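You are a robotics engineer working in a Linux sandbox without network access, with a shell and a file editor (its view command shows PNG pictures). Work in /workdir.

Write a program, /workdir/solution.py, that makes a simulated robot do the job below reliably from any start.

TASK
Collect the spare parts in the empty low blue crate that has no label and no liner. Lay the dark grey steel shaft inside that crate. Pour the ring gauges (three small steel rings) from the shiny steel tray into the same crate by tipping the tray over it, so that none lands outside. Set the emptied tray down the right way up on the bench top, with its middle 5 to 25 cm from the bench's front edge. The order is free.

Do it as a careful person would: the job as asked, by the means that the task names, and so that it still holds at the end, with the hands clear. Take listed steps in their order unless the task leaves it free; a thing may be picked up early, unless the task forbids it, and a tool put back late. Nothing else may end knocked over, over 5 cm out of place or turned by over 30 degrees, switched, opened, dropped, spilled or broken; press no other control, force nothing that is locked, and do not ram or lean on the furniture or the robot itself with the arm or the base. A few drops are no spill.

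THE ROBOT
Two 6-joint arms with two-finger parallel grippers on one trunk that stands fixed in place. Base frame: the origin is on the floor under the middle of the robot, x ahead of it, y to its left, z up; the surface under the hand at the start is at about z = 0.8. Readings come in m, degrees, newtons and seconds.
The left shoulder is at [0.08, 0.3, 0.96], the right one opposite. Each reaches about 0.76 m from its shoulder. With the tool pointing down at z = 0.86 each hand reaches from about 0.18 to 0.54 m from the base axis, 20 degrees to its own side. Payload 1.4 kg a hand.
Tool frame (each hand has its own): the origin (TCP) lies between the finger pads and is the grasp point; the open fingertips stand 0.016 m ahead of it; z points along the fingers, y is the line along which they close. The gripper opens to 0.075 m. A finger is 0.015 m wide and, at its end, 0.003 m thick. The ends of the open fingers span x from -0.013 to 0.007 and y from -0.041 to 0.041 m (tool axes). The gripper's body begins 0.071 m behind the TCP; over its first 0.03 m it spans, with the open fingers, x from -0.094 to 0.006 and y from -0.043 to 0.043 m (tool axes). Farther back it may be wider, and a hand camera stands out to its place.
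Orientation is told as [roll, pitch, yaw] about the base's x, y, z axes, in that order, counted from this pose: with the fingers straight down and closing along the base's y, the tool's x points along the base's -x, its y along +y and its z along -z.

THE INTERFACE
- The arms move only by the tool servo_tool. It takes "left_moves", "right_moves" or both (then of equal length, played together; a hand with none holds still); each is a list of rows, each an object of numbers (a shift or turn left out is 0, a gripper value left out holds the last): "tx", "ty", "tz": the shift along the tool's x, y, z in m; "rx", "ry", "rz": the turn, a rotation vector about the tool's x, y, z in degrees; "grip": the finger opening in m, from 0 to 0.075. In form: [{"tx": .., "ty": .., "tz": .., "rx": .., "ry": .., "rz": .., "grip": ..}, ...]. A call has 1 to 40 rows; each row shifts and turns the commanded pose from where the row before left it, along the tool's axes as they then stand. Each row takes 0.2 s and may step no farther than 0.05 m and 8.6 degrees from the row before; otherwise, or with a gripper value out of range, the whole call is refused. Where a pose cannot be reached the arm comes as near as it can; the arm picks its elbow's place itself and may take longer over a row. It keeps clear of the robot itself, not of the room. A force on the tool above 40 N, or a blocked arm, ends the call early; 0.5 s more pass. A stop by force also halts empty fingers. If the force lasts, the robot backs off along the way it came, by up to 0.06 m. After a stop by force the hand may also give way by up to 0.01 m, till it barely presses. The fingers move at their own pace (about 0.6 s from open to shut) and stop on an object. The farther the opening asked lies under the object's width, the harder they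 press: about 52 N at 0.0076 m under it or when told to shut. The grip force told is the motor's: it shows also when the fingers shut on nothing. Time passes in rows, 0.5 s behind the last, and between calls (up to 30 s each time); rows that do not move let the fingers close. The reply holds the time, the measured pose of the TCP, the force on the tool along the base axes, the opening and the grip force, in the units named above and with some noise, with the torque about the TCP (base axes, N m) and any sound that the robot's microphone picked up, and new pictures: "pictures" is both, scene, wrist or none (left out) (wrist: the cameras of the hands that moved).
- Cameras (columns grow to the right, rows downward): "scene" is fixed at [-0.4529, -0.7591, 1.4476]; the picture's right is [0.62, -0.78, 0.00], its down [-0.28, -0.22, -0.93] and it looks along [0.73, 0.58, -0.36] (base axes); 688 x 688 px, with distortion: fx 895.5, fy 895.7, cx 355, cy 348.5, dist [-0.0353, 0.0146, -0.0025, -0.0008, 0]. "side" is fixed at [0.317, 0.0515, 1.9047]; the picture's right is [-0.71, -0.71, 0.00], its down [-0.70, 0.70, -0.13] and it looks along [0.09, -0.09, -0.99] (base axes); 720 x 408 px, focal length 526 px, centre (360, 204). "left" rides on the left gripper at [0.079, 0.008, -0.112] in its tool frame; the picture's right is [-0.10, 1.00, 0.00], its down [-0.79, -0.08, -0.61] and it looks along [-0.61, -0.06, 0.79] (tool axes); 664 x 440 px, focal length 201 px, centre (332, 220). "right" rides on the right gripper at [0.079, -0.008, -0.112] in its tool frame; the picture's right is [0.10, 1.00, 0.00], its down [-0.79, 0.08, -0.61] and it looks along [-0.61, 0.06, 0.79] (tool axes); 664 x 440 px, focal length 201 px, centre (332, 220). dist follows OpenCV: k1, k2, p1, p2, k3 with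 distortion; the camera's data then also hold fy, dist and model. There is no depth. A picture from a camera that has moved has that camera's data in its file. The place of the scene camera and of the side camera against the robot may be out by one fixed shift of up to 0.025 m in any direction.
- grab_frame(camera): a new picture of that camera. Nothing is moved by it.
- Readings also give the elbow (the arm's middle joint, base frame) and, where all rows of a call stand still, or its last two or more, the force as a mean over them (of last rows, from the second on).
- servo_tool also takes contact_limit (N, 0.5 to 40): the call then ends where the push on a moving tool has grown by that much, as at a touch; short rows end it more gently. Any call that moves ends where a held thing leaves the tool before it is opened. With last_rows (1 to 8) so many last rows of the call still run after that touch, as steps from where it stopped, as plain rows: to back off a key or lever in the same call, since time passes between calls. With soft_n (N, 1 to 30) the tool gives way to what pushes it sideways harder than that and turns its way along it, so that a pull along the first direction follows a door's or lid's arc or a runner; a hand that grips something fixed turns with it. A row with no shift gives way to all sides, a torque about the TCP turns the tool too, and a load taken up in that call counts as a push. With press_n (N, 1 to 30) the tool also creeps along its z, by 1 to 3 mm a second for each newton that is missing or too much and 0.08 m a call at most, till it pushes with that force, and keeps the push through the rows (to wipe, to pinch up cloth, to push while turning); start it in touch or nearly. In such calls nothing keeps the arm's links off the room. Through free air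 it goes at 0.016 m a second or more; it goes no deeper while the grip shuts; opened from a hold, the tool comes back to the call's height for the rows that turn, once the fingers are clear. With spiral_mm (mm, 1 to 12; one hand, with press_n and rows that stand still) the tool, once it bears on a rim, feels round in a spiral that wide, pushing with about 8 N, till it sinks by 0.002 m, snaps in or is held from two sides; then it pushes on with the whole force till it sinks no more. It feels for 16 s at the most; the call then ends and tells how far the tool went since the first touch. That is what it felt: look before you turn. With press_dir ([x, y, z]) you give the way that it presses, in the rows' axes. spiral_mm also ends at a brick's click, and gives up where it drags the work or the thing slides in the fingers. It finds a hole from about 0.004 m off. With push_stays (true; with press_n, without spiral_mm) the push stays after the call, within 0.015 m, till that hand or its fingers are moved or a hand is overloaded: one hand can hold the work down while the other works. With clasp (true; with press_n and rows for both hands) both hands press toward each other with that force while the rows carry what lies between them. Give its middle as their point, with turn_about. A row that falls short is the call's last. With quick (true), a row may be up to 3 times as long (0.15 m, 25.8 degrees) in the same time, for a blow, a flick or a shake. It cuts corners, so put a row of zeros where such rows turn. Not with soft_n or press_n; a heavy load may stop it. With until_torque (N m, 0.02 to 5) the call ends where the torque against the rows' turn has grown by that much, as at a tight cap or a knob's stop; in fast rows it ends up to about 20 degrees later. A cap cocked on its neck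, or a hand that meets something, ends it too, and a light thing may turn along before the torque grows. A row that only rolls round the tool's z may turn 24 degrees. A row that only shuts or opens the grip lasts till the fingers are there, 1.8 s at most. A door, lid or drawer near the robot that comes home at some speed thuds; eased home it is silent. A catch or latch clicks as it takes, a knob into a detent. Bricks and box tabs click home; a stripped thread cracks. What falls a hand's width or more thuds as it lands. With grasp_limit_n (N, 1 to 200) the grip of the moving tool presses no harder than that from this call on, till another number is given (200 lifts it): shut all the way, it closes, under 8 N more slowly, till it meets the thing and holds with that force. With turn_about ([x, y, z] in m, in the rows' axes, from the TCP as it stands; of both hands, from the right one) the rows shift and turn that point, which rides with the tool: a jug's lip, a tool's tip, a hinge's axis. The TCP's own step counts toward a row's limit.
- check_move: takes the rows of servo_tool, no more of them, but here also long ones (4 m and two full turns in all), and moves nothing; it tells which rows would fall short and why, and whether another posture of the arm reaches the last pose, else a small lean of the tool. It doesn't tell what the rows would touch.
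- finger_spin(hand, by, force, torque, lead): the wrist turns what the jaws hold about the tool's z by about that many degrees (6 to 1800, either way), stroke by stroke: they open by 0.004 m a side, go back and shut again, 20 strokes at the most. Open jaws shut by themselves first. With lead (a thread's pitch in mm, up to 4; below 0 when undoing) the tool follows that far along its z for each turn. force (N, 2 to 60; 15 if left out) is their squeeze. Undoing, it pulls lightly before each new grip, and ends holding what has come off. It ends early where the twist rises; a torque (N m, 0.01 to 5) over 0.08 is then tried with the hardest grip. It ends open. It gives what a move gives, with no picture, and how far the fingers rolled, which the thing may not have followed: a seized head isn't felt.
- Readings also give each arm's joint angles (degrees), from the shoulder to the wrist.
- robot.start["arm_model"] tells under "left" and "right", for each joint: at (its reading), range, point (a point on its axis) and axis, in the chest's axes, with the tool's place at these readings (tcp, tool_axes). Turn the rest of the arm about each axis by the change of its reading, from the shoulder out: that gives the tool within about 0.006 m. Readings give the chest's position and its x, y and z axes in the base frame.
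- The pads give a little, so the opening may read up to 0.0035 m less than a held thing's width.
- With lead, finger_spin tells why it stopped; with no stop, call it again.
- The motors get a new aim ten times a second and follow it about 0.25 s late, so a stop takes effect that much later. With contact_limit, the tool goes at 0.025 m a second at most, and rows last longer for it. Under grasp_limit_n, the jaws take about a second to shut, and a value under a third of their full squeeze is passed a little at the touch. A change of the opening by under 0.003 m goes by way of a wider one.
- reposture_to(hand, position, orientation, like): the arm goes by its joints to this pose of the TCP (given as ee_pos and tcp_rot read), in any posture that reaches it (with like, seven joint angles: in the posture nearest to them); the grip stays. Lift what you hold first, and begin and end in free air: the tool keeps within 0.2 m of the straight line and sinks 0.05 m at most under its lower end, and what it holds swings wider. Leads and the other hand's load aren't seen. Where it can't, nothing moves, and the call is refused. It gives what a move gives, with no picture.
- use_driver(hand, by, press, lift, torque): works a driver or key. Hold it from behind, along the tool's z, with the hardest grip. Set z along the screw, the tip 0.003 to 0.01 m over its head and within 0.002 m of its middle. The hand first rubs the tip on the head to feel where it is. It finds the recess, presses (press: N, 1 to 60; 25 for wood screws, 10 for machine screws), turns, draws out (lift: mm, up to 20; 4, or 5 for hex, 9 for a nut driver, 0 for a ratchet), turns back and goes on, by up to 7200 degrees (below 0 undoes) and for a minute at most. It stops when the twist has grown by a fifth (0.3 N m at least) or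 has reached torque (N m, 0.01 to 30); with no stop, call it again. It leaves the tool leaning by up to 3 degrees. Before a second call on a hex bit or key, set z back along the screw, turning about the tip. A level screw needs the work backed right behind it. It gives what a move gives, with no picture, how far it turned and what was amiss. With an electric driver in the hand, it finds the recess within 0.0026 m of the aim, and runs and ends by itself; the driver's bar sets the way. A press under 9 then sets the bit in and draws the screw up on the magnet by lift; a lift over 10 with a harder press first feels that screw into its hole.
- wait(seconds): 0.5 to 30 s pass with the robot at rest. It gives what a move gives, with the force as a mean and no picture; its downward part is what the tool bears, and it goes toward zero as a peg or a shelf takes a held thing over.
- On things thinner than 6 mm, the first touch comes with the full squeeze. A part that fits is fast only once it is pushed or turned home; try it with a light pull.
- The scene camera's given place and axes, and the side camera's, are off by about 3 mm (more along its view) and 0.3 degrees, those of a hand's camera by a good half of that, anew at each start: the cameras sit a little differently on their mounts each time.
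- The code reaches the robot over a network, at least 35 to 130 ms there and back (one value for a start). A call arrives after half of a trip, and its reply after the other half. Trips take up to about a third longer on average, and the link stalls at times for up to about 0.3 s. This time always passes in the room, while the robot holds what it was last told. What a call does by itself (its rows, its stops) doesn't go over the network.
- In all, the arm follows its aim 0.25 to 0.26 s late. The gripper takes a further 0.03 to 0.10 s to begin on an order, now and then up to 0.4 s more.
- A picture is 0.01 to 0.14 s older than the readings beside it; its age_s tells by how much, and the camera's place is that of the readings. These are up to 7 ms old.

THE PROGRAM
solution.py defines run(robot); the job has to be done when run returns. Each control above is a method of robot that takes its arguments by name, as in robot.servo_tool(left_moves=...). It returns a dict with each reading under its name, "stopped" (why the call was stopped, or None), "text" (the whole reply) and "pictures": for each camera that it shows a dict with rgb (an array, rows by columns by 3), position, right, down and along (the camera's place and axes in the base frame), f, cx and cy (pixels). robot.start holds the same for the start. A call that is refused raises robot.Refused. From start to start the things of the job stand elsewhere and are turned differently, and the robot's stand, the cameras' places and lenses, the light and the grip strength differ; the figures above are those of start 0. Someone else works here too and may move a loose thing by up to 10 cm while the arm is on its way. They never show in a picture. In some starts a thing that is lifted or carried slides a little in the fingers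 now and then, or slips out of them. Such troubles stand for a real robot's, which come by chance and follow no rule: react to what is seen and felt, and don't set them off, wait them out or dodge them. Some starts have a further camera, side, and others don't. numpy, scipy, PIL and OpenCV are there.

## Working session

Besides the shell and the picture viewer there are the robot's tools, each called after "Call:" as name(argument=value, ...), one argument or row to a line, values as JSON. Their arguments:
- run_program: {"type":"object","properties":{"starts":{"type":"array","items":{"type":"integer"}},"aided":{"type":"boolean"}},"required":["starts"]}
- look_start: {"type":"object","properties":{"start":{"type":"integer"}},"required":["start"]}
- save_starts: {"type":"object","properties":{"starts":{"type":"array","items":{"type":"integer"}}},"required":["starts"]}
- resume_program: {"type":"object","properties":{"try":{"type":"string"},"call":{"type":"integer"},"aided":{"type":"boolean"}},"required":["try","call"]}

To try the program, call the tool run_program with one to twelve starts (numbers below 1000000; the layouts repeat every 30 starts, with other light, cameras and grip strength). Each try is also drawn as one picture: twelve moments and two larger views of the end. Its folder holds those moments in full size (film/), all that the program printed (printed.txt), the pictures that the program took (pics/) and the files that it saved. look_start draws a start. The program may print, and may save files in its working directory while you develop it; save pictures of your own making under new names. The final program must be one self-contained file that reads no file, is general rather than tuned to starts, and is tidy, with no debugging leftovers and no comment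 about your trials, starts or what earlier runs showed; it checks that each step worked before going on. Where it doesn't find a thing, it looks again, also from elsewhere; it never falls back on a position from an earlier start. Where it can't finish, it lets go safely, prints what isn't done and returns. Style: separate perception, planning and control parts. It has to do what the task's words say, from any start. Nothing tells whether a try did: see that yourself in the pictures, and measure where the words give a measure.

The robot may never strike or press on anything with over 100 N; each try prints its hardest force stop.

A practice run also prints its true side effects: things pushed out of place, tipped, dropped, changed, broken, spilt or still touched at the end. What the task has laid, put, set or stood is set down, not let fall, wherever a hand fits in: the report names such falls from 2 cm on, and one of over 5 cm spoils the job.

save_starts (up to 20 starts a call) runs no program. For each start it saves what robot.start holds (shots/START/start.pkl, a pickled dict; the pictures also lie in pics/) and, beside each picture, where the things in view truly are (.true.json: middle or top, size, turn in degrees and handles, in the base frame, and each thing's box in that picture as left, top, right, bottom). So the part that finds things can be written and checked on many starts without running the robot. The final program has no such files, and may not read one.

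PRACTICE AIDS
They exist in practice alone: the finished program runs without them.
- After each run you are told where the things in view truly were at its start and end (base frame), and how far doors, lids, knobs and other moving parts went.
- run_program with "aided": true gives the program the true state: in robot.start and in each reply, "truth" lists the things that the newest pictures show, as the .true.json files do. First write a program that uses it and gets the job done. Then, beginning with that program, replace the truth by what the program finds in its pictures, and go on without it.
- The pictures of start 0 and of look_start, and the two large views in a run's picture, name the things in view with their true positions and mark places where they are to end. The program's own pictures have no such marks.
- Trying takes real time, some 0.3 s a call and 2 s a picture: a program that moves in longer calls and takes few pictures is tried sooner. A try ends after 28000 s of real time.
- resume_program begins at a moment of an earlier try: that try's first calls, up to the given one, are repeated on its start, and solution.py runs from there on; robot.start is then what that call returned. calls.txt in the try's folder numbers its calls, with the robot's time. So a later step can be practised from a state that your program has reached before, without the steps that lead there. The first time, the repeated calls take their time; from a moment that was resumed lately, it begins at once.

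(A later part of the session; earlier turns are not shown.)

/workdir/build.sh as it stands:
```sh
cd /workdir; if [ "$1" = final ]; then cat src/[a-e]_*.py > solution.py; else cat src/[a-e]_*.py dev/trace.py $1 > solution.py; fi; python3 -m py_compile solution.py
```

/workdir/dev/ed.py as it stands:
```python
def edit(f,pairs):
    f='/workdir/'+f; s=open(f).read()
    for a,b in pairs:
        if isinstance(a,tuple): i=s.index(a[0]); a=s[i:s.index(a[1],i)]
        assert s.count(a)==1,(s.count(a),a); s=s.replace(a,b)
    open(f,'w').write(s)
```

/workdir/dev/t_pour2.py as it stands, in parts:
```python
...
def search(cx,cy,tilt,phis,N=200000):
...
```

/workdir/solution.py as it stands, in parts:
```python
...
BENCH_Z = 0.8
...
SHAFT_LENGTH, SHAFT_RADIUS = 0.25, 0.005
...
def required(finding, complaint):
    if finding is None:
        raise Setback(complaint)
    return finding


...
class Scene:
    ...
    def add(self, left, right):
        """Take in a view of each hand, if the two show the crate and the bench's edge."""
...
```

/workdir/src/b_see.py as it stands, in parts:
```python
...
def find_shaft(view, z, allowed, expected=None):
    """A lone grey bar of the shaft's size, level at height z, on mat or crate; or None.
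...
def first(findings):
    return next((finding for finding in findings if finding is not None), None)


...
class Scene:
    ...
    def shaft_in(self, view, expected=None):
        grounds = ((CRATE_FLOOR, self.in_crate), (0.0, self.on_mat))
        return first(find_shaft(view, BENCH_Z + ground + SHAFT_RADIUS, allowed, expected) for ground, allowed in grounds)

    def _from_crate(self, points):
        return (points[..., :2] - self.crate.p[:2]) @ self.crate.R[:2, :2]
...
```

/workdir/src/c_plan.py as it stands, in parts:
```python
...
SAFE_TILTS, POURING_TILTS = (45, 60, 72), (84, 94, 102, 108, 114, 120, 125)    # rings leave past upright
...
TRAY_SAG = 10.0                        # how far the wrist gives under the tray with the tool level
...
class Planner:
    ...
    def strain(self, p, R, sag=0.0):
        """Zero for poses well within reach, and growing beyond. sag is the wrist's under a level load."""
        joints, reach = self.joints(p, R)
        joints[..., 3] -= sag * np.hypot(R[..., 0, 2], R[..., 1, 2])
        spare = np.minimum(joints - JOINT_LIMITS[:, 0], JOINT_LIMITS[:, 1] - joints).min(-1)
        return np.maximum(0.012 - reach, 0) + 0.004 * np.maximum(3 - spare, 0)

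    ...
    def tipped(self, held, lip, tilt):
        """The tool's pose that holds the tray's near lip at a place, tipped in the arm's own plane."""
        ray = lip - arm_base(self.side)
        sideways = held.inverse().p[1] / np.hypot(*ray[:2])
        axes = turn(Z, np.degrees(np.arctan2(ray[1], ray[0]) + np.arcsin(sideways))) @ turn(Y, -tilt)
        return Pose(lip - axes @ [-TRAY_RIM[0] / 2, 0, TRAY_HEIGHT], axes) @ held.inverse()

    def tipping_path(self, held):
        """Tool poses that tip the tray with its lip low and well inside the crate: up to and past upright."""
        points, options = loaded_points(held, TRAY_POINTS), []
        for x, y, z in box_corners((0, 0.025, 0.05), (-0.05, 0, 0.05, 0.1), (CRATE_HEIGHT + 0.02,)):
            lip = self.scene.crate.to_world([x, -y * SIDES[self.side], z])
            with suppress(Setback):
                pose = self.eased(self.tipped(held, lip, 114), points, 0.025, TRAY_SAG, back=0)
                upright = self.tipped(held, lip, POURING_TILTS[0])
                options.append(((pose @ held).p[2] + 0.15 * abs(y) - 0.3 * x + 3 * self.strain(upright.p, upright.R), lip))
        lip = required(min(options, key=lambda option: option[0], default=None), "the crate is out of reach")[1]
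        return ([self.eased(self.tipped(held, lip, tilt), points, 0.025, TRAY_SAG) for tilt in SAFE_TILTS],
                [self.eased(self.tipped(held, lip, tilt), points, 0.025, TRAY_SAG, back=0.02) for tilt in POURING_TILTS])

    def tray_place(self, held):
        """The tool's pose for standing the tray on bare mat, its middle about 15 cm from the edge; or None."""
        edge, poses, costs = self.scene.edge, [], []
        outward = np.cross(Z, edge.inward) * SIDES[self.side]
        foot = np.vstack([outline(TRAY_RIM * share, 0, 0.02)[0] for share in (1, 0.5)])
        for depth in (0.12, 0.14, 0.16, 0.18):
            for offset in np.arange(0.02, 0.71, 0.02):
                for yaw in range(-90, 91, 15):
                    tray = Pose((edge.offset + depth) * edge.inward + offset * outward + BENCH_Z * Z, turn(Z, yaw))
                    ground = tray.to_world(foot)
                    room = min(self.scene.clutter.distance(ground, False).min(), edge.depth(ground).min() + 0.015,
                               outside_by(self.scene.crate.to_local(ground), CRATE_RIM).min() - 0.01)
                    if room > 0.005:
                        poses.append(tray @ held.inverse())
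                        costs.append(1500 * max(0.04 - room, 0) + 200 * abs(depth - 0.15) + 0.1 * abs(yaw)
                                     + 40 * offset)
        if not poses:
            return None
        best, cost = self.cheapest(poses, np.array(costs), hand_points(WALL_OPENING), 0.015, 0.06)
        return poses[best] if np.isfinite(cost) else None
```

View /workdir/v/a.png

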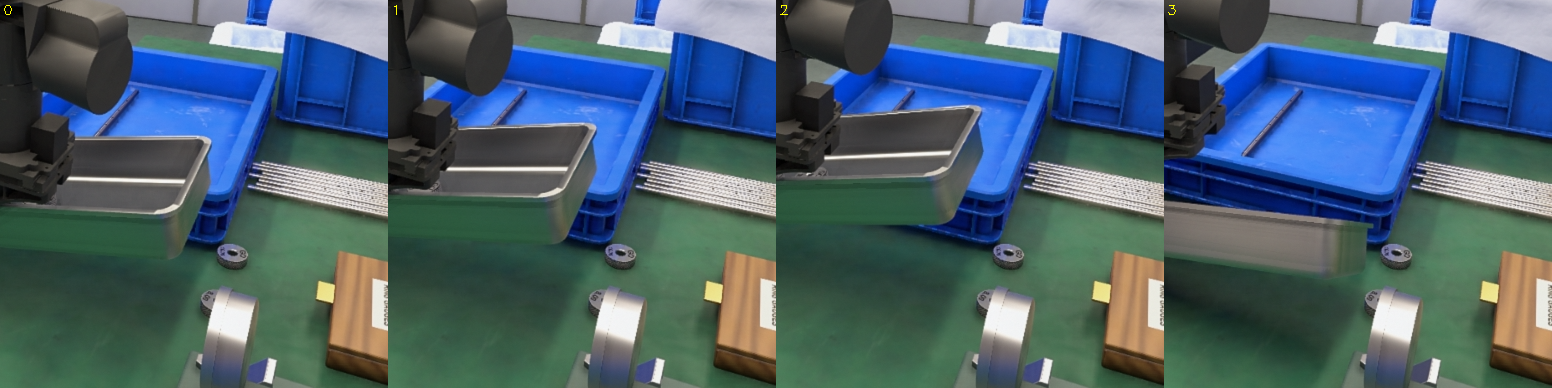

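```bash
cd /workdir; python3 - <<'E'
import glob,re,numpy as np
for f in sorted(glob.glob('/workdir/runs/01[789]*/trace.txt')):
    L=open(f).read().split('\n'); i=max(k for k,l in enumerate(L) if l.startswith('# shaft_place'))
    pl=np.array(re.search(r'\[([^\]]*)\]',L[i])[1].split(),float)
    sc=next(l for l in L[i:] if l.startswith('# scene')); S={n:np.array(v.split(),float) for n,v in re.findall(r'(crate|tray|shaft) \[([^\]]*)\]',sc)}
    print(f.split('/')[-2][-3:],'plan',(pl-S['crate'])[:2].round(3),'got',(S['shaft']-S['crate'])[:2].round(3),end=' | ')
E
echo; awk 'length>120 {print FILENAME": "FNR": "length}' src/*.py; python3 -m pyflakes --version 2>/dev/null; sh build.sh final; python3 - <<'E'
import re,ast
s=open('/workdir/solution.py').read(); t=ast.parse(s)
names=set()
for n in ast.walk(t):
    if isinstance(n,(ast.FunctionDef,ast.ClassDef)): names.add(n.name)
for n in t.body:
    if isinstance(n,ast.Assign):
        for x in ast.walk(n.targets[0]):
            if isinstance(x,ast.Name): names.add(x.id)
    if isinstance(n,(ast.Import,ast.ImportFrom)): names|={a.asname or a.name for a in n.names}
print([n for n in names if len(re.findall(r'\b'+n+r'\b',s))<2], len(s.split('\n')))
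E
```

```text
150 plan [-0.059  0.001] got [-0.061  0.011] | 153 plan [-0.06   0.002] got [-0.05  -0.016] | 155 plan [-0.038  0.015] got [-0.036  0.015] | 159 plan [-0.061  0.022] got [-0.062  0.028] | 163 plan [-0.06   0.022] got [-0.058  0.021] | 164 plan [-0.042  0.022] got [-0.03   0.016] | 167 plan [-0.041  0.023] got [-0.038  0.028] | 168 plan [-0.06   0.006] got [-0.052 -0.004] | 151 plan [-0.059  0.011] got [-0.057  0.002] | 152 plan [-0.058 -0.002] got [-0.054 -0.003] | 154 plan [-0.062  0.02 ] got [-0.061  0.013] | 156 plan [-0.062 -0.003] got [-0.065 -0.009] | 157 plan [-0.059  0.005] got [-0.049  0.002] | 158 plan [-0.06   0.003] got [-0.051 -0.006] | 160 plan [-0.06   0.026] got [-0.056  0.028] | 161 plan [-0.062  0.018] got [-0.062  0.011] | 162 plan [-0.06   0.022] got [-0.061  0.02 ] | 165 plan [-0.042  0.023] got [-0.039  0.039] | 166 plan [-0.043  0.002] got [-0.04  -0.011] | 
src/b_see.py: 516: 121
src/c_plan.py: 252: 123
src/c_plan.py: 255: 121
['__matmul__'] 1369
```

```bash
cd /workdir/dev; cat > /tmp/e.py <<'E'
from ed import edit
edit('src/b_see.py',[
('''        return first(find_shaft(view, BENCH_Z + ground + SHAFT_RADIUS, allowed, expected) for ground, allowed in grounds)
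''','''        return first(find_shaft(view, BENCH_Z + ground + SHAFT_RADIUS, allowed, expected)
                     for ground, allowed in grounds)
'''),
])
edit('src/c_plan.py',[
(('''                options.append(((pose @ held).p[2]''','''    def tray_place'''),
'''                cost = (pose @ held).p[2] + 0.15 * abs(y) - 0.3 * x + 3 * self.strain(upright.p, upright.R)
                options.append((cost, lip))
        lip = required(min(options, key=lambda option: option[0], default=None), "the crate is out of reach")[1]
        eased = partial(self.eased, points=points, margin=0.025, sag=TRAY_SAG)
        return ([eased(self.tipped(held, lip, tilt)) for tilt in SAFE_TILTS],
                [eased(self.tipped(held, lip, tilt), back=0.02) for tilt in POURING_TILTS])

'''),
])
E
PYTHONPATH=. python3 /tmp/e.py; cd ..; sh build.sh final; awk 'length>120' solution.py; grep -n "open(\|pickle\|imwrite\|truth\|NOTE\|TRACE" solution.py; grep -n "#" solution.py | grep -v "# ===\|# ---" | cut -c1-150 | sed 's/  */ /g'; md5sum solution.py
```

```text
17:# Geometry and known sizes
21:DOWN = np.diag([-1.0, 1.0, -1.0]) # the tool's axes with the fingers straight down
25:CLUTTER_Z = BENCH_Z + 0.22 # other things on the bench are taken to be this tall
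32:FINGER_TIP = 0.016 # how far the fingertips stand ahead of the TCP
149:# Perception
152:LOOSE, FIXED = [0.1, 0.1, 20.0], [0.003, 0.003, 0.3] # spreads of a thing's x, y and yaw
153:NEW_BIAS = [4.0] * 3 + [0.004] * 3 # spreads of a hand's bias: not yet measured,
154:OLD_BIAS = [1.5] * 3 + [0.006] * 3 # measured in another posture,
155:FRESH_BIAS = [0.5] * 3 + [0.002] * 3 # and measured in this one
157:UNSEEN = -1000.0 # the pixel place of a point behind the camera
279: reach: float = np.inf # an edge that has look-alikes is sought only this near
644: self.rings, self.tray_loaded = 0, False # how many rings show in the crate, and if any in the tray
686:# Planning
696:SAFE_TILTS, POURING_TILTS = (45, 60, 72), (84, 94, 102, 108, 114, 120, 125) # rings leave past upright
697:VIEWPOINTS = ((0.32, 0.21, 1.05, 16, 0), (0.44, 0.15, 1.0, 8, 0), (0.31, 0.38, 1.05, 16, -12)) # x, y, z, lean, yaw
698:TRAY_SAG = 10.0 # how far the wrist gives under the tray with the tool level
966:# Control
980: self.aim = tool_pose(self.reply, side) # the pose that the robot was last told
981: self.give = np.zeros(6) # joint angles reached, less those told
982: self.trail = [] # the poses passed since a thing was taken
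1139: self.shaft_laid = self.tray_tipped = self.tray_stood = False # by a hand, not by a fall
1303: pouring = [pose.shifted(0.015 * Z) for pose in pouring] # the arm sinks as the tool comes level
52f25032df094b00732eda710f419f69  solution.py
```

Call:
run_program(
  starts=[20,21,22,23,24,25,26,27,28,29],
)

```text
start 20: the program ran to its end; ended at 148 s after 86 calls; force stops 0; side effects: none; picture: runs/022_start20/film.png
truly, at the start (base frame, m): dark steel shaft middle [0.464, 0.248, 0.805], turned -18.0 degrees; empty low crate top [0.525, -0.05, 0.814], turned 0.0 degrees; steel wash tray middle [0.52, -0.37, 0.822], turned 0.0 degrees; empty low crate middle [0.525, -0.05, 0.837], turned 0.0 degrees; 12 mm GO ring gauge middle [0.428, -0.37, 0.809], turned -90.0 degrees; 6 mm GO ring gauge middle [0.52, -0.37, 0.809], turned -90.0 degrees; 5 mm GO ring gauge middle [0.474, -0.37, 0.809], turned -90.0 degrees; front of the inspection bench top [0.515, -0.6, 0.8], turned -90.0 degrees; 8 mm GO ring gauge middle [0.685, -0.335, 0.805], turned -103.0 degrees; 10 mm GO ring gauge middle [0.685, -0.255, 0.805], turned -78.0 degrees; left bench drawer middle [0.543, 0.13, 0.652], slid to 0.0 (shut 0.0, open 0.34); steel shaft middle [0.715, 0.25, 0.819], turned -90.0 degrees; steel shaft middle [0.725, 0.252, 0.819], turned -90.0 degrees; steel shaft middle [0.736, 0.25, 0.819], turned -90.0 degrees; steel shaft middle [0.746, 0.248, 0.819], turned -90.0 degrees; steel shaft middle [0.756, 0.251, 0.819], turned -90.0 degrees
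truly, at the end (base frame, m): dark steel shaft middle [0.489, -0.034, 0.819], turned 90.0 degrees; empty low crate top [0.525, -0.05, 0.814], turned 0.0 degrees; steel wash tray middle [0.503, -0.488, 0.822], turned -77.0 degrees; empty low crate middle [0.525, -0.05, 0.837], turned 0.0 degrees; 12 mm GO ring gauge middle [0.54, 0.014, 0.819], turned -59.0 degrees; 6 mm GO ring gauge middle [0.434, 0.099, 0.819], turned 13.0 degrees; 5 mm GO ring gauge middle [0.409, 0.021, 0.819], turned -43.0 degrees; front of the inspection bench top [0.515, -0.6, 0.8], turned -90.0 degrees; 10 mm GO ring gauge middle [0.685, -0.255, 0.805], turned -78.0 degrees; steel shaft middle [0.715, 0.25, 0.819], turned -90.0 degrees; steel shaft middle [0.725, 0.252, 0.819], turned -90.0 degrees; steel shaft middle [0.736, 0.25, 0.819], turned -90.0 degrees; 8 mm GO ring gauge middle [0.688, -0.335, 0.805], turned -105.0 degrees; left bench drawer middle [0.543, 0.13, 0.652], slid to 0.0 (shut 0.0, open 0.34); steel shaft middle [0.746, 0.248, 0.819], turned -90.0 degrees; steel shaft middle [0.756, 0.251, 0.819], turned -90.0 degrees
truly, parts that move: left bench drawer slides from 0 (shut) to 340 (open) mm: 0 at the start, 0 to 0 on the way, 0 at the end; dial needle turns from 0 (shut) to 576 (open) degrees: -0.1 at the start, -0.1 to -0.1 on the way, -0.1 at the end; dial plunger slides from 0 (shut) to 8 (open) mm: -0 at the start, -0 to -0 on the way, -0 at the end; dial arm turns from 0 (shut) to 100 (open) degrees: -0 at the start, -0 to -0 on the way, -0 at the end; lid of the gauge case turns from 0 (shut) to 105 (open) degrees: -0 at the start, -0 to -0 on the way, -0 at the end; sliding jaw of the caliper slides from 0 (shut) to 130 (open) mm: 20 at the start, 20 to 20 on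 the way, 20 at the end
The job is done.

start 21: the program ran to its end; ended at 147 s after 86 calls; force stops 0; side effects: none; picture: runs/022_start21/film.png
truly, at the start (base frame, m): dark steel shaft middle [0.483, 0.339, 0.805], turned -76.0 degrees; empty low crate top [0.425, -0.05, 0.814], turned 0.0 degrees; steel wash tray middle [0.42, -0.37, 0.822], turned 0.0 degrees; empty low crate middle [0.425, -0.05, 0.837], turned 0.0 degrees; 12 mm GO ring gauge middle [0.328, -0.37, 0.809], turned -90.0 degrees; 6 mm GO ring gauge middle [0.42, -0.37, 0.809], turned -90.0 degrees; 5 mm GO ring gauge middle [0.374, -0.37, 0.809], turned -90.0 degrees; front of the inspection bench top [0.415, -0.6, 0.8], turned -90.0 degrees; 8 mm GO ring gauge middle [0.585, -0.335, 0.805], turned -103.0 degrees; 10 mm GO ring gauge middle [0.585, -0.255, 0.805], turned -78.0 degrees; dial needle middle [0.614, -0.53, 0.931], turned to -0.1 degrees (shut 0.0, open 576.0); dial plunger middle [0.625, -0.53, 0.874], slid to -0.0 (shut 0.0, open 0.008); dial arm middle [0.638, -0.534, 0.925], turned to -0.0 degrees (shut 0.0, open 100.0); lid of the gauge case middle [0.729, -0.3, 0.824], turned to -0.0 degrees (shut 0.0, open 105.0); wooden gauge case middle [0.73, -0.3, 0.81], turned -90.0 degrees; steel shaft middle [0.701, -0.106, 0.805], turned -180.0 degrees
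truly, at the end (base frame, m): dark steel shaft middle [0.354, -0.042, 0.819], turned 90.0 degrees; empty low crate top [0.425, -0.05, 0.814], turned 0.0 degrees; steel wash tray middle [0.379, -0.469, 0.822], turned -74.0 degrees; empty low crate middle [0.425, -0.05, 0.837], turned 0.0 degrees; 12 mm GO ring gauge middle [0.379, -0.076, 0.819], turned -57.0 degrees; 6 mm GO ring gauge middle [0.334, -0.071, 0.819], turned -102.0 degrees; 5 mm GO ring gauge middle [0.378, -0.037, 0.819], turned -47.0 degrees; front of the inspection bench top [0.415, -0.6, 0.8], turned -90.0 degrees; 10 mm GO ring gauge middle [0.585, -0.255, 0.805], turned -78.0 degrees; 8 mm GO ring gauge middle [0.585, -0.335, 0.805], turned -103.0 degrees; left bench drawer middle [0.443, 0.13, 0.652], slid to 0.0 (shut 0.0, open 0.34)
truly, parts that move: dial needle turns from 0 (shut) to 576 (open) degrees: -0.1 at the start, -0.1 to -0.1 on the way, -0.1 at the end; dial plunger slides from 0 (shut) to 8 (open) mm: -0 at the start, -0 to -0 on the way, -0 at the end; dial arm turns from 0 (shut) to 100 (open) degrees: -0 at the start, -0 to -0 on the way, -0 at the end; lid of the gauge case turns from 0 (shut) to 105 (open) degrees: -0 at the start, -0 to -0 on the way, -0 at the end; left bench drawer slides from 0 (shut) to 340 (open) mm: 0 at the start, 0 to 0 on the way, 0 at the end; sliding jaw of the caliper slides from 0 (shut) to 130 (open) mm: 20 at the start, 20 to 20 on the way, 20 at the end
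The job is done.

start 22: the program ran to its end; ended at 144 s after 84 calls; force stops 0; side effects: none; picture: runs/022_start22/film.png
truly, at the start (base frame, m): dark steel shaft middle [0.547, 0.352, 0.805], turned -26.0 degrees; empty low crate top [0.525, -0.05, 0.814], turned 0.0 degrees; steel wash tray middle [0.52, -0.37, 0.822], turned 0.0 degrees; empty low crate middle [0.525, -0.05, 0.837], turned 0.0 degrees; 12 mm GO ring gauge middle [0.428, -0.37, 0.809], turned -90.0 degrees; 6 mm GO ring gauge middle [0.52, -0.37, 0.809], turned -90.0 degrees; 5 mm GO ring gauge middle [0.474, -0.37, 0.809], turned -90.0 degrees; front of the inspection bench top [0.515, -0.6, 0.8], turned -90.0 degrees; 8 mm GO ring gauge middle [0.685, -0.335, 0.805], turned -103.0 degrees; 10 mm GO ring gauge middle [0.685, -0.255, 0.805], turned -78.0 degrees; dial plunger middle [0.725, -0.53, 0.874], slid to -0.0 (shut 0.0, open 0.008); dial arm middle [0.738, -0.534, 0.925], turned to -0.0 degrees (shut 0.0, open 100.0); lid of the gauge case middle [0.829, -0.3, 0.824], turned to -0.0 degrees (shut 0.0, open 105.0); wooden gauge case middle [0.83, -0.3, 0.81], turned -90.0 degrees
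truly, at the end (base frame, m): dark steel shaft middle [0.478, -0.032, 0.819], turned -87.0 degrees; empty low crate top [0.525, -0.05, 0.814], turned 0.0 degrees; steel wash tray middle [0.502, -0.485, 0.822], turned -76.0 degrees; empty low crate middle [0.525, -0.05, 0.837], turned 0.0 degrees; 12 mm GO ring gauge middle [0.503, 0.016, 0.819], turned -37.0 degrees; 6 mm GO ring gauge middle [0.449, 0.031, 0.83], turned 9.0 degrees; 5 mm GO ring gauge middle [0.499, 0.112, 0.819], turned -17.0 degrees; front of the inspection bench top [0.515, -0.6, 0.8], turned -90.0 degrees; 10 mm GO ring gauge middle [0.685, -0.255, 0.805], turned -78.0 degrees
truly, parts that move: dial plunger slides from 0 (shut) to 8 (open) mm: -0 at the start, -0 to -0 on the way, -0 at the end; dial arm turns from 0 (shut) to 100 (open) degrees: -0 at the start, -0 to -0 on the way, -0 at the end; lid of the gauge case turns from 0 (shut) to 105 (open) degrees: -0 at the start, -0 to -0 on the way, -0 at the end; left bench drawer slides from 0 (shut) to 340 (open) mm: 0 at the start, 0 to 0 on the way, 0 at the end; dial needle turns from 0 (shut) to 576 (open) degrees: -0.1 at the start, -0.1 to -0.1 on the way, -0.1 at the end; sliding jaw of the caliper slides from 0 (shut) to 130 (open) mm: 20 at the start, 20 to 20 on the way, 20 at the end
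The job is done.

start 23: the program ran to its end; ended at 137 s after 79 calls; force stops 0; side effects: none; picture: runs/022_start23/film.png
truly, at the start (base frame, m): dark steel shaft middle [0.453, 0.371, 0.805], turned -21.0 degrees; empty low crate top [0.475, 0.0, 0.814], turned 0.0 degrees; steel wash tray middle [0.47, -0.32, 0.822], turned 0.0 degrees; empty low crate middle [0.475, 0.0, 0.837], turned 0.0 degrees; 12 mm GO ring gauge middle [0.378, -0.32, 0.809], turned -90.0 degrees; 6 mm GO ring gauge middle [0.47, -0.32, 0.809], turned -90.0 degrees; 5 mm GO ring gauge middle [0.424, -0.32, 0.809], turned -90.0 degrees; front of the inspection bench top [0.465, -0.55, 0.8], turned -90.0 degrees; 8 mm GO ring gauge middle [0.635, -0.285, 0.805], turned -103.0 degrees; 10 mm GO ring gauge middle [0.635, -0.205, 0.805], turned -78.0 degrees; dial plunger middle [0.675, -0.48, 0.874], slid to -0.0 (shut 0.0, open 0.008); dial arm middle [0.688, -0.484, 0.925], turned to -0.0 degrees (shut 0.0, open 100.0); lid of the gauge case middle [0.779, -0.25, 0.824], turned to -0.0 degrees (shut 0.0, open 105.0); wooden gauge case middle [0.78, -0.25, 0.81], turned -90.0 degrees; steel shaft middle [0.686, 0.3, 0.819], turned -90.0 degrees; steel shaft middle [0.751, -0.056, 0.805], turned -180.0 degrees
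truly, at the end (base frame, m): dark steel shaft middle [0.382, 0.01, 0.819], turned -96.0 degrees; empty low crate top [0.475, 0.0, 0.814], turned 0.0 degrees; steel wash tray middle [0.453, -0.437, 0.822], turned -74.0 degrees; empty low crate middle [0.475, 0.0, 0.837], turned 0.0 degrees; 12 mm GO ring gauge middle [0.41, -0.041, 0.819], turned -32.0 degrees; 6 mm GO ring gauge middle [0.472, -0.019, 0.819], turned 43.0 degrees; 5 mm GO ring gauge middle [0.404, 0.0, 0.819], turned -19.0 degrees; front of the inspection bench top [0.465, -0.55, 0.8], turned -90.0 degrees; 10 mm GO ring gauge middle [0.635, -0.205, 0.805], turned -78.0 degrees; 8 mm GO ring gauge middle [0.636, -0.285, 0.805], turned -103.0 degrees; left bench drawer middle [0.493, 0.18, 0.652], slid to 0.0 (shut 0.0, open 0.34); steel shaft middle [0.686, 0.3, 0.819], turned -90.0 degrees; steel shaft middle [0.696, 0.298, 0.819], turned -90.0 degrees
truly, parts that move: dial plunger slides from 0 (shut) to 8 (open) mm: -0 at the start, -0 to -0 on the way, -0 at the end; dial arm turns from 0 (shut) to 100 (open) degrees: -0 at the start, -0 to -0 on the way, -0 at the end; lid of the gauge case turns from 0 (shut) to 105 (open) degrees: -0 at the start, -0 to -0 on the way, -0 at the end; left bench drawer slides from 0 (shut) to 340 (open) mm: 0 at the start, 0 to 0 on the way, 0 at the end; sliding jaw of the caliper slides from 0 (shut) to 130 (open) mm: 20 at the start, 20 to 20 on the way, 20 at the end
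The job is done.

start 24: the program ran to its end; ended at 134 s after 79 calls; force stops 0; side effects: none; picture: runs/022_start24/film.png
truly, at the start (base frame, m): dark steel shaft middle [0.504, 0.325, 0.805], turned 38.0 degrees; empty low crate top [0.475, 0.0, 0.814], turned 0.0 degrees; steel wash tray middle [0.47, -0.32, 0.822], turned 0.0 degrees; empty low crate middle [0.475, 0.0, 0.837], turned 0.0 degrees; 12 mm GO ring gauge middle [0.378, -0.32, 0.809], turned -90.0 degrees; 6 mm GO ring gauge middle [0.47, -0.32, 0.809], turned -90.0 degrees; 5 mm GO ring gauge middle [0.424, -0.32, 0.809], turned -90.0 degrees; front of the inspection bench top [0.465, -0.55, 0.8], turned -90.0 degrees; 8 mm GO ring gauge middle [0.635, -0.285, 0.805], turned -103.0 degrees; 10 mm GO ring gauge middle [0.635, -0.205, 0.805], turned -78.0 degrees; left bench drawer middle [0.493, 0.18, 0.652], slid to 0.0 (shut 0.0, open 0.34); dial needle middle [0.664, -0.48, 0.931], turned to -0.1 degrees (shut 0.0, open 576.0); dial plunger middle [0.675, -0.48, 0.874], slid to -0.0 (shut 0.0, open 0.008); dial arm middle [0.688, -0.484, 0.925], turned to -0.0 degrees (shut 0.0, open 100.0); lid of the gauge case middle [0.779, -0.25, 0.824], turned to -0.0 degrees (shut 0.0, open 105.0); wooden gauge case middle [0.78, -0.25, 0.81], turned -90.0 degrees
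truly, at the end (base frame, m): dark steel shaft middle [0.429, 0.0, 0.819], turned -80.0 degrees; empty low crate top [0.475, 0.0, 0.814], turned 0.0 degrees; steel wash tray middle [0.454, -0.448, 0.822], turned -74.0 degrees; empty low crate middle [0.475, 0.0, 0.837], turned 0.0 degrees; 12 mm GO ring gauge middle [0.482, -0.108, 0.819], turned -29.0 degrees; 6 mm GO ring gauge middle [0.36, -0.011, 0.829], turned -38.0 degrees; 5 mm GO ring gauge middle [0.362, -0.014, 0.819], turned -32.0 degrees; front of the inspection bench top [0.465, -0.55, 0.8], turned -90.0 degrees; 10 mm GO ring gauge middle [0.635, -0.205, 0.805], turned -78.0 degrees; 8 mm GO ring gauge middle [0.636, -0.285, 0.805], turned -104.0 degrees; left bench drawer middle [0.493, 0.18, 0.652], slid to 0.0 (shut 0.0, open 0.34)
truly, parts that move: left bench drawer slides from 0 (shut) to 340 (open) mm: 0 at the start, 0 to 0 on the way, 0 at the end; dial needle turns from 0 (shut) to 576 (open) degrees: -0.1 at the start, -0.1 to -0.1 on the way, -0.1 at the end; dial plunger slides from 0 (shut) to 8 (open) mm: -0 at the start, -0 to -0 on the way, -0 at the end; dial arm turns from 0 (shut) to 100 (open) degrees: -0 at the start, -0 to -0 on the way, -0 at the end; lid of the gauge case turns from 0 (shut) to 105 (open) degrees: -0 at the start, -0 to -0 on the way, -0 at the end; sliding jaw of the caliper slides from 0 (shut) to 130 (open) mm: 20 at the start, 20 to 20 on the way, 20 at the end
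The job is done.

start 25: the program ran to its end; ended at 137 s after 76 calls; force stops 0; side effects: none; picture: runs/022_start25/film.png
truly, at the start (base frame, m): dark steel shaft middle [0.535, 0.322, 0.805], turned 6.0 degrees; empty low crate top [0.525, 0.05, 0.814], turned 0.0 degrees; steel wash tray middle [0.52, -0.27, 0.822], turned 0.0 degrees; empty low crate middle [0.525, 0.05, 0.837], turned 0.0 degrees; 12 mm GO ring gauge middle [0.428, -0.27, 0.809], turned -90.0 degrees; 6 mm GO ring gauge middle [0.52, -0.27, 0.809], turned -90.0 degrees; 5 mm GO ring gauge middle [0.474, -0.27, 0.809], turned -90.0 degrees; front of the inspection bench top [0.515, -0.5, 0.8], turned -90.0 degrees; 8 mm GO ring gauge middle [0.685, -0.235, 0.805], turned -103.0 degrees; 10 mm GO ring gauge middle [0.685, -0.155, 0.805], turned -78.0 degrees; dial arm middle [0.738, -0.434, 0.925], turned to -0.0 degrees (shut 0.0, open 100.0); lid of the gauge case middle [0.829, -0.2, 0.824], turned to -0.0 degrees (shut 0.0, open 105.0)
truly, at the end (base frame, m): dark steel shaft middle [0.439, 0.068, 0.819], turned -92.0 degrees; empty low crate top [0.525, 0.05, 0.814], turned 0.0 degrees; steel wash tray middle [0.499, -0.39, 0.822], turned -74.0 degrees; empty low crate middle [0.525, 0.05, 0.837], turned 0.0 degrees; 12 mm GO ring gauge middle [0.464, -0.005, 0.819], turned -80.0 degrees; 6 mm GO ring gauge middle [0.479, -0.048, 0.819], turned 161.0 degrees; 5 mm GO ring gauge middle [0.489, 0.07, 0.819], turned 110.0 degrees; front of the inspection bench top [0.515, -0.5, 0.8], turned -90.0 degrees; 8 mm GO ring gauge middle [0.685, -0.235, 0.805], turned -103.0 degrees; 10 mm GO ring gauge middle [0.685, -0.155, 0.805], turned -78.0 degrees
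truly, parts that move: dial arm turns from 0 (shut) to 100 (open) degrees: -0 at the start, -0 to -0 on the way, -0 at the end; lid of the gauge case turns from 0 (shut) to 105 (open) degrees: -0 at the start, -0 to -0 on the way, -0 at the end; left bench drawer slides from 0 (shut) to 340 (open) mm: 0 at the start, 0 to 0 on the way, 0 at the end; dial needle turns from 0 (shut) to 576 (open) degrees: -0.1 at the start, -0.1 to -0.1 on the way, -0.1 at the end; sliding jaw of the caliper slides from 0 (shut) to 130 (open) mm: 20 at the start, 20 to 20 on the way, 20 at the end
The job is done.

start 26: the program ran to its end; ended at 138 s after 78 calls; force stops 0; side effects: none; picture: runs/022_start26/film.png
truly, at the start (base frame, m): dark steel shaft middle [0.462, 0.407, 0.805], turned 64.0 degrees; empty low crate top [0.425, 0.05, 0.814], turned 0.0 degrees; steel wash tray middle [0.42, -0.27, 0.822], turned 0.0 degrees; empty low crate middle [0.425, 0.05, 0.837], turned 0.0 degrees; 12 mm GO ring gauge middle [0.328, -0.27, 0.809], turned -90.0 degrees; 6 mm GO ring gauge middle [0.42, -0.27, 0.809], turned -90.0 degrees; 5 mm GO ring gauge middle [0.374, -0.27, 0.809], turned -90.0 degrees; front of the inspection bench top [0.415, -0.5, 0.8], turned -90.0 degrees; 8 mm GO ring gauge middle [0.585, -0.235, 0.805], turned -103.0 degrees; left bench drawer middle [0.443, 0.23, 0.652], slid to 0.0 (shut 0.0, open 0.34); 10 mm GO ring gauge middle [0.585, -0.155, 0.805], turned -78.0 degrees; dial needle middle [0.614, -0.43, 0.931], turned to -0.1 degrees (shut 0.0, open 576.0); steel shaft middle [0.646, 0.348, 0.819], turned -90.0 degrees; steel shaft middle [0.656, 0.351, 0.819], turned -90.0 degrees; dial arm middle [0.638, -0.434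, 0.925], turned to -0.0 degrees (shut 0.0, open 100.0); steel shaft middle [0.666, 0.351, 0.819], turned -90.0 degrees
truly, at the end (base frame, m): dark steel shaft middle [0.345, 0.063, 0.819], turned -91.0 degrees; empty low crate top [0.425, 0.05, 0.814], turned 0.0 degrees; steel wash tray middle [0.419, -0.392, 0.822], turned -75.0 degrees; empty low crate middle [0.425, 0.05, 0.837], turned 0.0 degrees; 12 mm GO ring gauge middle [0.394, 0.004, 0.819], turned -46.0 degrees; 6 mm GO ring gauge middle [0.418, -0.032, 0.819], turned -165.0 degrees; 5 mm GO ring gauge middle [0.421, 0.027, 0.819], turned 45.0 degrees; front of the inspection bench top [0.415, -0.5, 0.8], turned -90.0 degrees; 8 mm GO ring gauge middle [0.585, -0.235, 0.805], turned -103.0 degrees; 10 mm GO ring gauge middle [0.585, -0.155, 0.805], turned -78.0 degrees; dial arm middle [0.638, -0.434, 0.925], turned to -0.0 degrees (shut 0.0, open 100.0); left bench drawer middle [0.443, 0.23, 0.652], slid to 0.0 (shut 0.0, open 0.34); steel shaft middle [0.646, 0.348, 0.819], turned -90.0 degrees; steel shaft middle [0.656, 0.351, 0.819], turned -90.0 degrees; steel shaft middle [0.666, 0.351, 0.819], turned -90.0 degrees
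truly, parts that move: left bench drawer slides from 0 (shut) to 340 (open) mm: 0 at the start, 0 to 0 on the way, 0 at the end; dial needle turns from 0 (shut) to 576 (open) degrees: -0.1 at the start, -0.1 to -0.1 on the way, -0.1 at the end; dial arm turns from 0 (shut) to 100 (open) degrees: -0 at the start, -0 to -0 on the way, -0 at the end; lid of the gauge case turns from 0 (shut) to 105 (open) degrees: -0 at the start, -0 to -0 on the way, -0 at the end; dial plunger slides from 0 (shut) to 8 (open) mm: -0 at the start, -0 to -0 on the way, -0 at the end
The job is done.

start 27: the program ran to its end; ended at 135 s after 81 calls; force stops 0; side effects: none; picture: runs/022_start27/film.png
truly, at the start (base frame, m): dark steel shaft middle [0.503, 0.407, 0.805], turned -41.0 degrees; empty low crate top [0.475, 0.0, 0.814], turned 0.0 degrees; steel wash tray middle [0.47, -0.32, 0.822], turned 0.0 degrees; empty low crate middle [0.475, 0.0, 0.837], turned 0.0 degrees; 12 mm GO ring gauge middle [0.378, -0.32, 0.809], turned -90.0 degrees; 6 mm GO ring gauge middle [0.47, -0.32, 0.809], turned -90.0 degrees; 5 mm GO ring gauge middle [0.424, -0.32, 0.809], turned -90.0 degrees; front of the inspection bench top [0.465, -0.55, 0.8], turned -90.0 degrees; 8 mm GO ring gauge middle [0.635, -0.285, 0.805], turned -103.0 degrees; 10 mm GO ring gauge middle [0.635, -0.205, 0.805], turned -78.0 degrees; dial needle middle [0.664, -0.48, 0.931], turned to -0.1 degrees (shut 0.0, open 576.0); dial plunger middle [0.675, -0.48, 0.874], slid to -0.0 (shut 0.0, open 0.008); dial arm middle [0.688, -0.484, 0.925], turned to -0.0 degrees (shut 0.0, open 100.0); lid of the gauge case middle [0.779, -0.25, 0.824], turned to -0.0 degrees (shut 0.0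, open 105.0); wooden gauge case middle [0.78, -0.25, 0.81], turned -90.0 degrees; steel shaft middle [0.751, -0.056, 0.805], turned -180.0 degrees
truly, at the end (base frame, m): dark steel shaft middle [0.396, 0.028, 0.819], turned -90.0 degrees; empty low crate top [0.475, 0.0, 0.814], turned 0.0 degrees; steel wash tray middle [0.457, -0.43, 0.822], turned -75.0 degrees; empty low crate middle [0.475, 0.0, 0.837], turned 0.0 degrees; 12 mm GO ring gauge middle [0.469, 0.018, 0.819], turned -75.0 degrees; 6 mm GO ring gauge middle [0.437, 0.05, 0.819], turned 119.0 degrees; 5 mm GO ring gauge middle [0.509, 0.037, 0.819], turned -49.0 degrees; front of the inspection bench top [0.465, -0.55, 0.8], turned -90.0 degrees; 10 mm GO ring gauge middle [0.635, -0.205, 0.805], turned -78.0 degrees; 8 mm GO ring gauge middle [0.636, -0.285, 0.805], turned -103.0 degrees; left bench drawer middle [0.493, 0.18, 0.652], slid to 0.0 (shut 0.0, open 0.34)
truly, parts that move: dial needle turns from 0 (shut) to 576 (open) degrees: -0.1 at the start, -0.1 to -0.1 on the way, -0.1 at the end; dial plunger slides from 0 (shut) to 8 (open) mm: -0 at the start, -0 to -0 on the way, -0 at the end; dial arm turns from 0 (shut) to 100 (open) degrees: -0 at the start, -0 to -0 on the way, -0 at the end; lid of the gauge case turns from 0 (shut) to 105 (open) degrees: -0 at the start, -0 to -0 on the way, -0 at the end; left bench drawer slides from 0 (shut) to 340 (open) mm: 0 at the start, 0 to 0 on the way, 0 at the end; sliding jaw of the caliper slides from 0 (shut) to 130 (open) mm: 20 at the start, 20 to 20 on the way, 20 at the end
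The job is done.

start 28: the program ran to its end; ended at 134 s after 79 calls; force stops 0; side effects: none; picture: runs/022_start28/film.png
truly, at the start (base frame, m): dark steel shaft middle [0.397, 0.324, 0.805], turned 146.0 degrees; empty low crate top [0.475, 0.0, 0.814], turned 0.0 degrees; steel wash tray middle [0.47, -0.32, 0.822], turned 0.0 degrees; empty low crate middle [0.475, 0.0, 0.837], turned 0.0 degrees; 12 mm GO ring gauge middle [0.378, -0.32, 0.809], turned -90.0 degrees; 6 mm GO ring gauge middle [0.47, -0.32, 0.809], turned -90.0 degrees; 5 mm GO ring gauge middle [0.424, -0.32, 0.809], turned -90.0 degrees; front of the inspection bench top [0.465, -0.55, 0.8], turned -90.0 degrees; 8 mm GO ring gauge middle [0.635, -0.285, 0.805], turned -103.0 degrees; 10 mm GO ring gauge middle [0.635, -0.205, 0.805], turned -78.0 degrees; left bench drawer middle [0.493, 0.18, 0.652], slid to 0.0 (shut 0.0, open 0.34); dial needle middle [0.664, -0.48, 0.931], turned to -0.1 degrees (shut 0.0, open 576.0); dial plunger middle [0.675, -0.48, 0.874], slid to -0.0 (shut 0.0, open 0.008); dial arm middle [0.688, -0.484, 0.925], turned to -0.0 degrees (shut 0.0, open 100.0); lid of the gauge case middle [0.779, -0.25, 0.824], turned to -0.0 degrees (shut 0.0, open 105.0); wooden gauge case middle [0.78, -0.25, 0.81], turned -90.0 degrees
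truly, at the end (base frame, m): dark steel shaft middle [0.424, -0.003, 0.819], turned 87.0 degrees; empty low crate top [0.475, 0.0, 0.814], turned 0.0 degrees; steel wash tray middle [0.455, -0.441, 0.822], turned -75.0 degrees; empty low crate middle [0.475, 0.0, 0.837], turned 0.0 degrees; 12 mm GO ring gauge middle [0.457, -0.029, 0.819], turned -68.0 degrees; 6 mm GO ring gauge middle [0.401, -0.023, 0.819], turned 55.0 degrees; 5 mm GO ring gauge middle [0.467, -0.074, 0.819], turned -167.0 degrees; front of the inspection bench top [0.465, -0.55, 0.8], turned -90.0 degrees; 10 mm GO ring gauge middle [0.635, -0.205, 0.805], turned -78.0 degrees; 8 mm GO ring gauge middle [0.636, -0.285, 0.805], turned -103.0 degrees; left bench drawer middle [0.493, 0.18, 0.652], slid to 0.0 (shut 0.0, open 0.34)
truly, parts that move: left bench drawer slides from 0 (shut) to 340 (open) mm: 0 at the start, 0 to 0 on the way, 0 at the end; dial needle turns from 0 (shut) to 576 (open) degrees: -0.1 at the start, -0.1 to -0.1 on the way, -0.1 at the end; dial plunger slides from 0 (shut) to 8 (open) mm: -0 at the start, -0 to -0 on the way, -0 at the end; dial arm turns from 0 (shut) to 100 (open) degrees: -0 at the start, -0 to -0 on the way, -0 at the end; lid of the gauge case turns from 0 (shut) to 105 (open) degrees: -0 at the start, -0 to -0 on the way, -0 at the end; sliding jaw of the caliper slides from 0 (shut) to 130 (open) mm: 20 at the start, 20 to 20 on the way, 20 at the end
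The job is done.

start 29: the program ran to its end; ended at 238 s after 151 calls; force stops 0; side effects: none; picture: runs/022_start29/film.png
truly, at the start (base frame, m): dark steel shaft middle [0.483, 0.29, 0.805], turned 13.0 degrees; empty low crate top [0.475, -0.05, 0.814], turned 0.0 degrees; steel wash tray middle [0.47, -0.37, 0.822], turned 0.0 degrees; empty low crate middle [0.475, -0.05, 0.837], turned 0.0 degrees; 12 mm GO ring gauge middle [0.378, -0.37, 0.809], turned -90.0 degrees; 6 mm GO ring gauge middle [0.47, -0.37, 0.809], turned -90.0 degrees; 5 mm GO ring gauge middle [0.424, -0.37, 0.809], turned -90.0 degrees; front of the inspection bench top [0.465, -0.6, 0.8], turned -90.0 degrees; 8 mm GO ring gauge middle [0.635, -0.335, 0.805], turned -103.0 degrees; 10 mm GO ring gauge middle [0.635, -0.255, 0.805], turned -78.0 degrees; dial needle middle [0.664, -0.53, 0.931], turned to -0.1 degrees (shut 0.0, open 576.0); dial plunger middle [0.675, -0.53, 0.874], slid to -0.0 (shut 0.0, open 0.008); dial arm middle [0.688, -0.534, 0.925], turned to -0.0 degrees (shut 0.0, open 100.0); lid of the gauge case middle [0.779, -0.3, 0.824], turned to -0.0 degrees (shut 0.0, open 105.0); wooden gauge case middle [0.78, -0.3, 0.81], turned -90.0 degrees; steel shaft middle [0.751, -0.106, 0.805], turned -180.0 degrees
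truly, at the end (base frame, m): dark steel shaft middle [0.386, -0.027, 0.819], turned -77.0 degrees; empty low crate top [0.475, -0.05, 0.814], turned 0.0 degrees; steel wash tray middle [0.462, -0.482, 0.822], turned -75.0 degrees; empty low crate middle [0.475, -0.05, 0.837], turned 0.0 degrees; 12 mm GO ring gauge middle [0.395, 0.052, 0.83], turned -12.0 degrees; 6 mm GO ring gauge middle [0.468, 0.067, 0.819], turned 24.0 degrees; 5 mm GO ring gauge middle [0.387, 0.029, 0.824], turned -78.0 degrees; front of the inspection bench top [0.465, -0.6, 0.8], turned -90.0 degrees; 10 mm GO ring gauge middle [0.635, -0.255, 0.805], turned -78.0 degrees; 8 mm GO ring gauge middle [0.637, -0.335, 0.805], turned -105.0 degrees; left bench drawer middle [0.493, 0.13, 0.652], slid to 0.0 (shut 0.0, open 0.34)
truly, parts that move: dial needle turns from 0 (shut) to 576 (open) degrees: -0.1 at the start, -0.1 to -0.1 on the way, -0.1 at the end; dial plunger slides from 0 (shut) to 8 (open) mm: -0 at the start, -0 to -0 on the way, -0 at the end; dial arm turns from 0 (shut) to 100 (open) degrees: -0 at the start, -0 to -0 on the way, -0 at the end; lid of the gauge case turns from 0 (shut) to 105 (open) degrees: -0 at the start, -0 to -0 on the way, -0 at the end; left bench drawer slides from 0 (shut) to 340 (open) mm: 0 at the start, 0 to 0 on the way, 0 at the end; sliding jaw of the caliper slides from 0 (shut) to 130 (open) mm: 20 at the start, 20 to 20 on the way, 20 at the end
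Setback: the right hand comes to rest too high.
The job is done.
```

```bash
cd /workdir; md5sum solution.py; wc solution.py; ls runs | tail -15; ls runs/022_start29 runs/022_start29/film runs/022_start29/pics; cat runs/022_start29/printed.txt
```

```text
52f25032df094b00732eda710f419f69  solution.py
 1371  7564 65216 solution.py
019_start162
019_start165
019_start166
020_start121
021_start121
022_start20
022_start21
022_start22
022_start23
022_start24
022_start25
022_start26
022_start27
022_start28
022_start29
runs/022_start29:
calls.txt
film
film.png
pics
printed.txt
solution.py

runs/022_start29/film:
00_0s.png
01_23s.png
02_36s.png
03_55s.png
04_78s.png
05_96s.png
06_114s.png
07_135s.png
08_159s.png
09_188s.png
10_211s.png
11_238s.png

runs/022_start29/pics:
000_left.json
000_left.png
000_right.json
000_right.png
000_scene.json
000_scene.png
000_side.json
000_side.png
006_left.json
006_left.png
007_right.json
007_right.png
011_left.json
011_left.png
028_right.json
028_right.png
042_left.json
042_left.png
043_right.json
043_right.png
047_right.json
047_right.png
058_right.json
058_right.png
069_right.json
069_right.png
070_left.json
070_left.png
077_right.json
077_right.png
088_right.json
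088_right.png
094_right.json
094_right.png
147_left.json
147_left.png
148_right.json
148_right.png
152_right.json
152_right.png
161_right.json
161_right.png
166_right.json
166_right.png
179_left.json
179_left.png
180_right.json
180_right.png
Setback: the right hand comes to rest too high.
The job is done.
```

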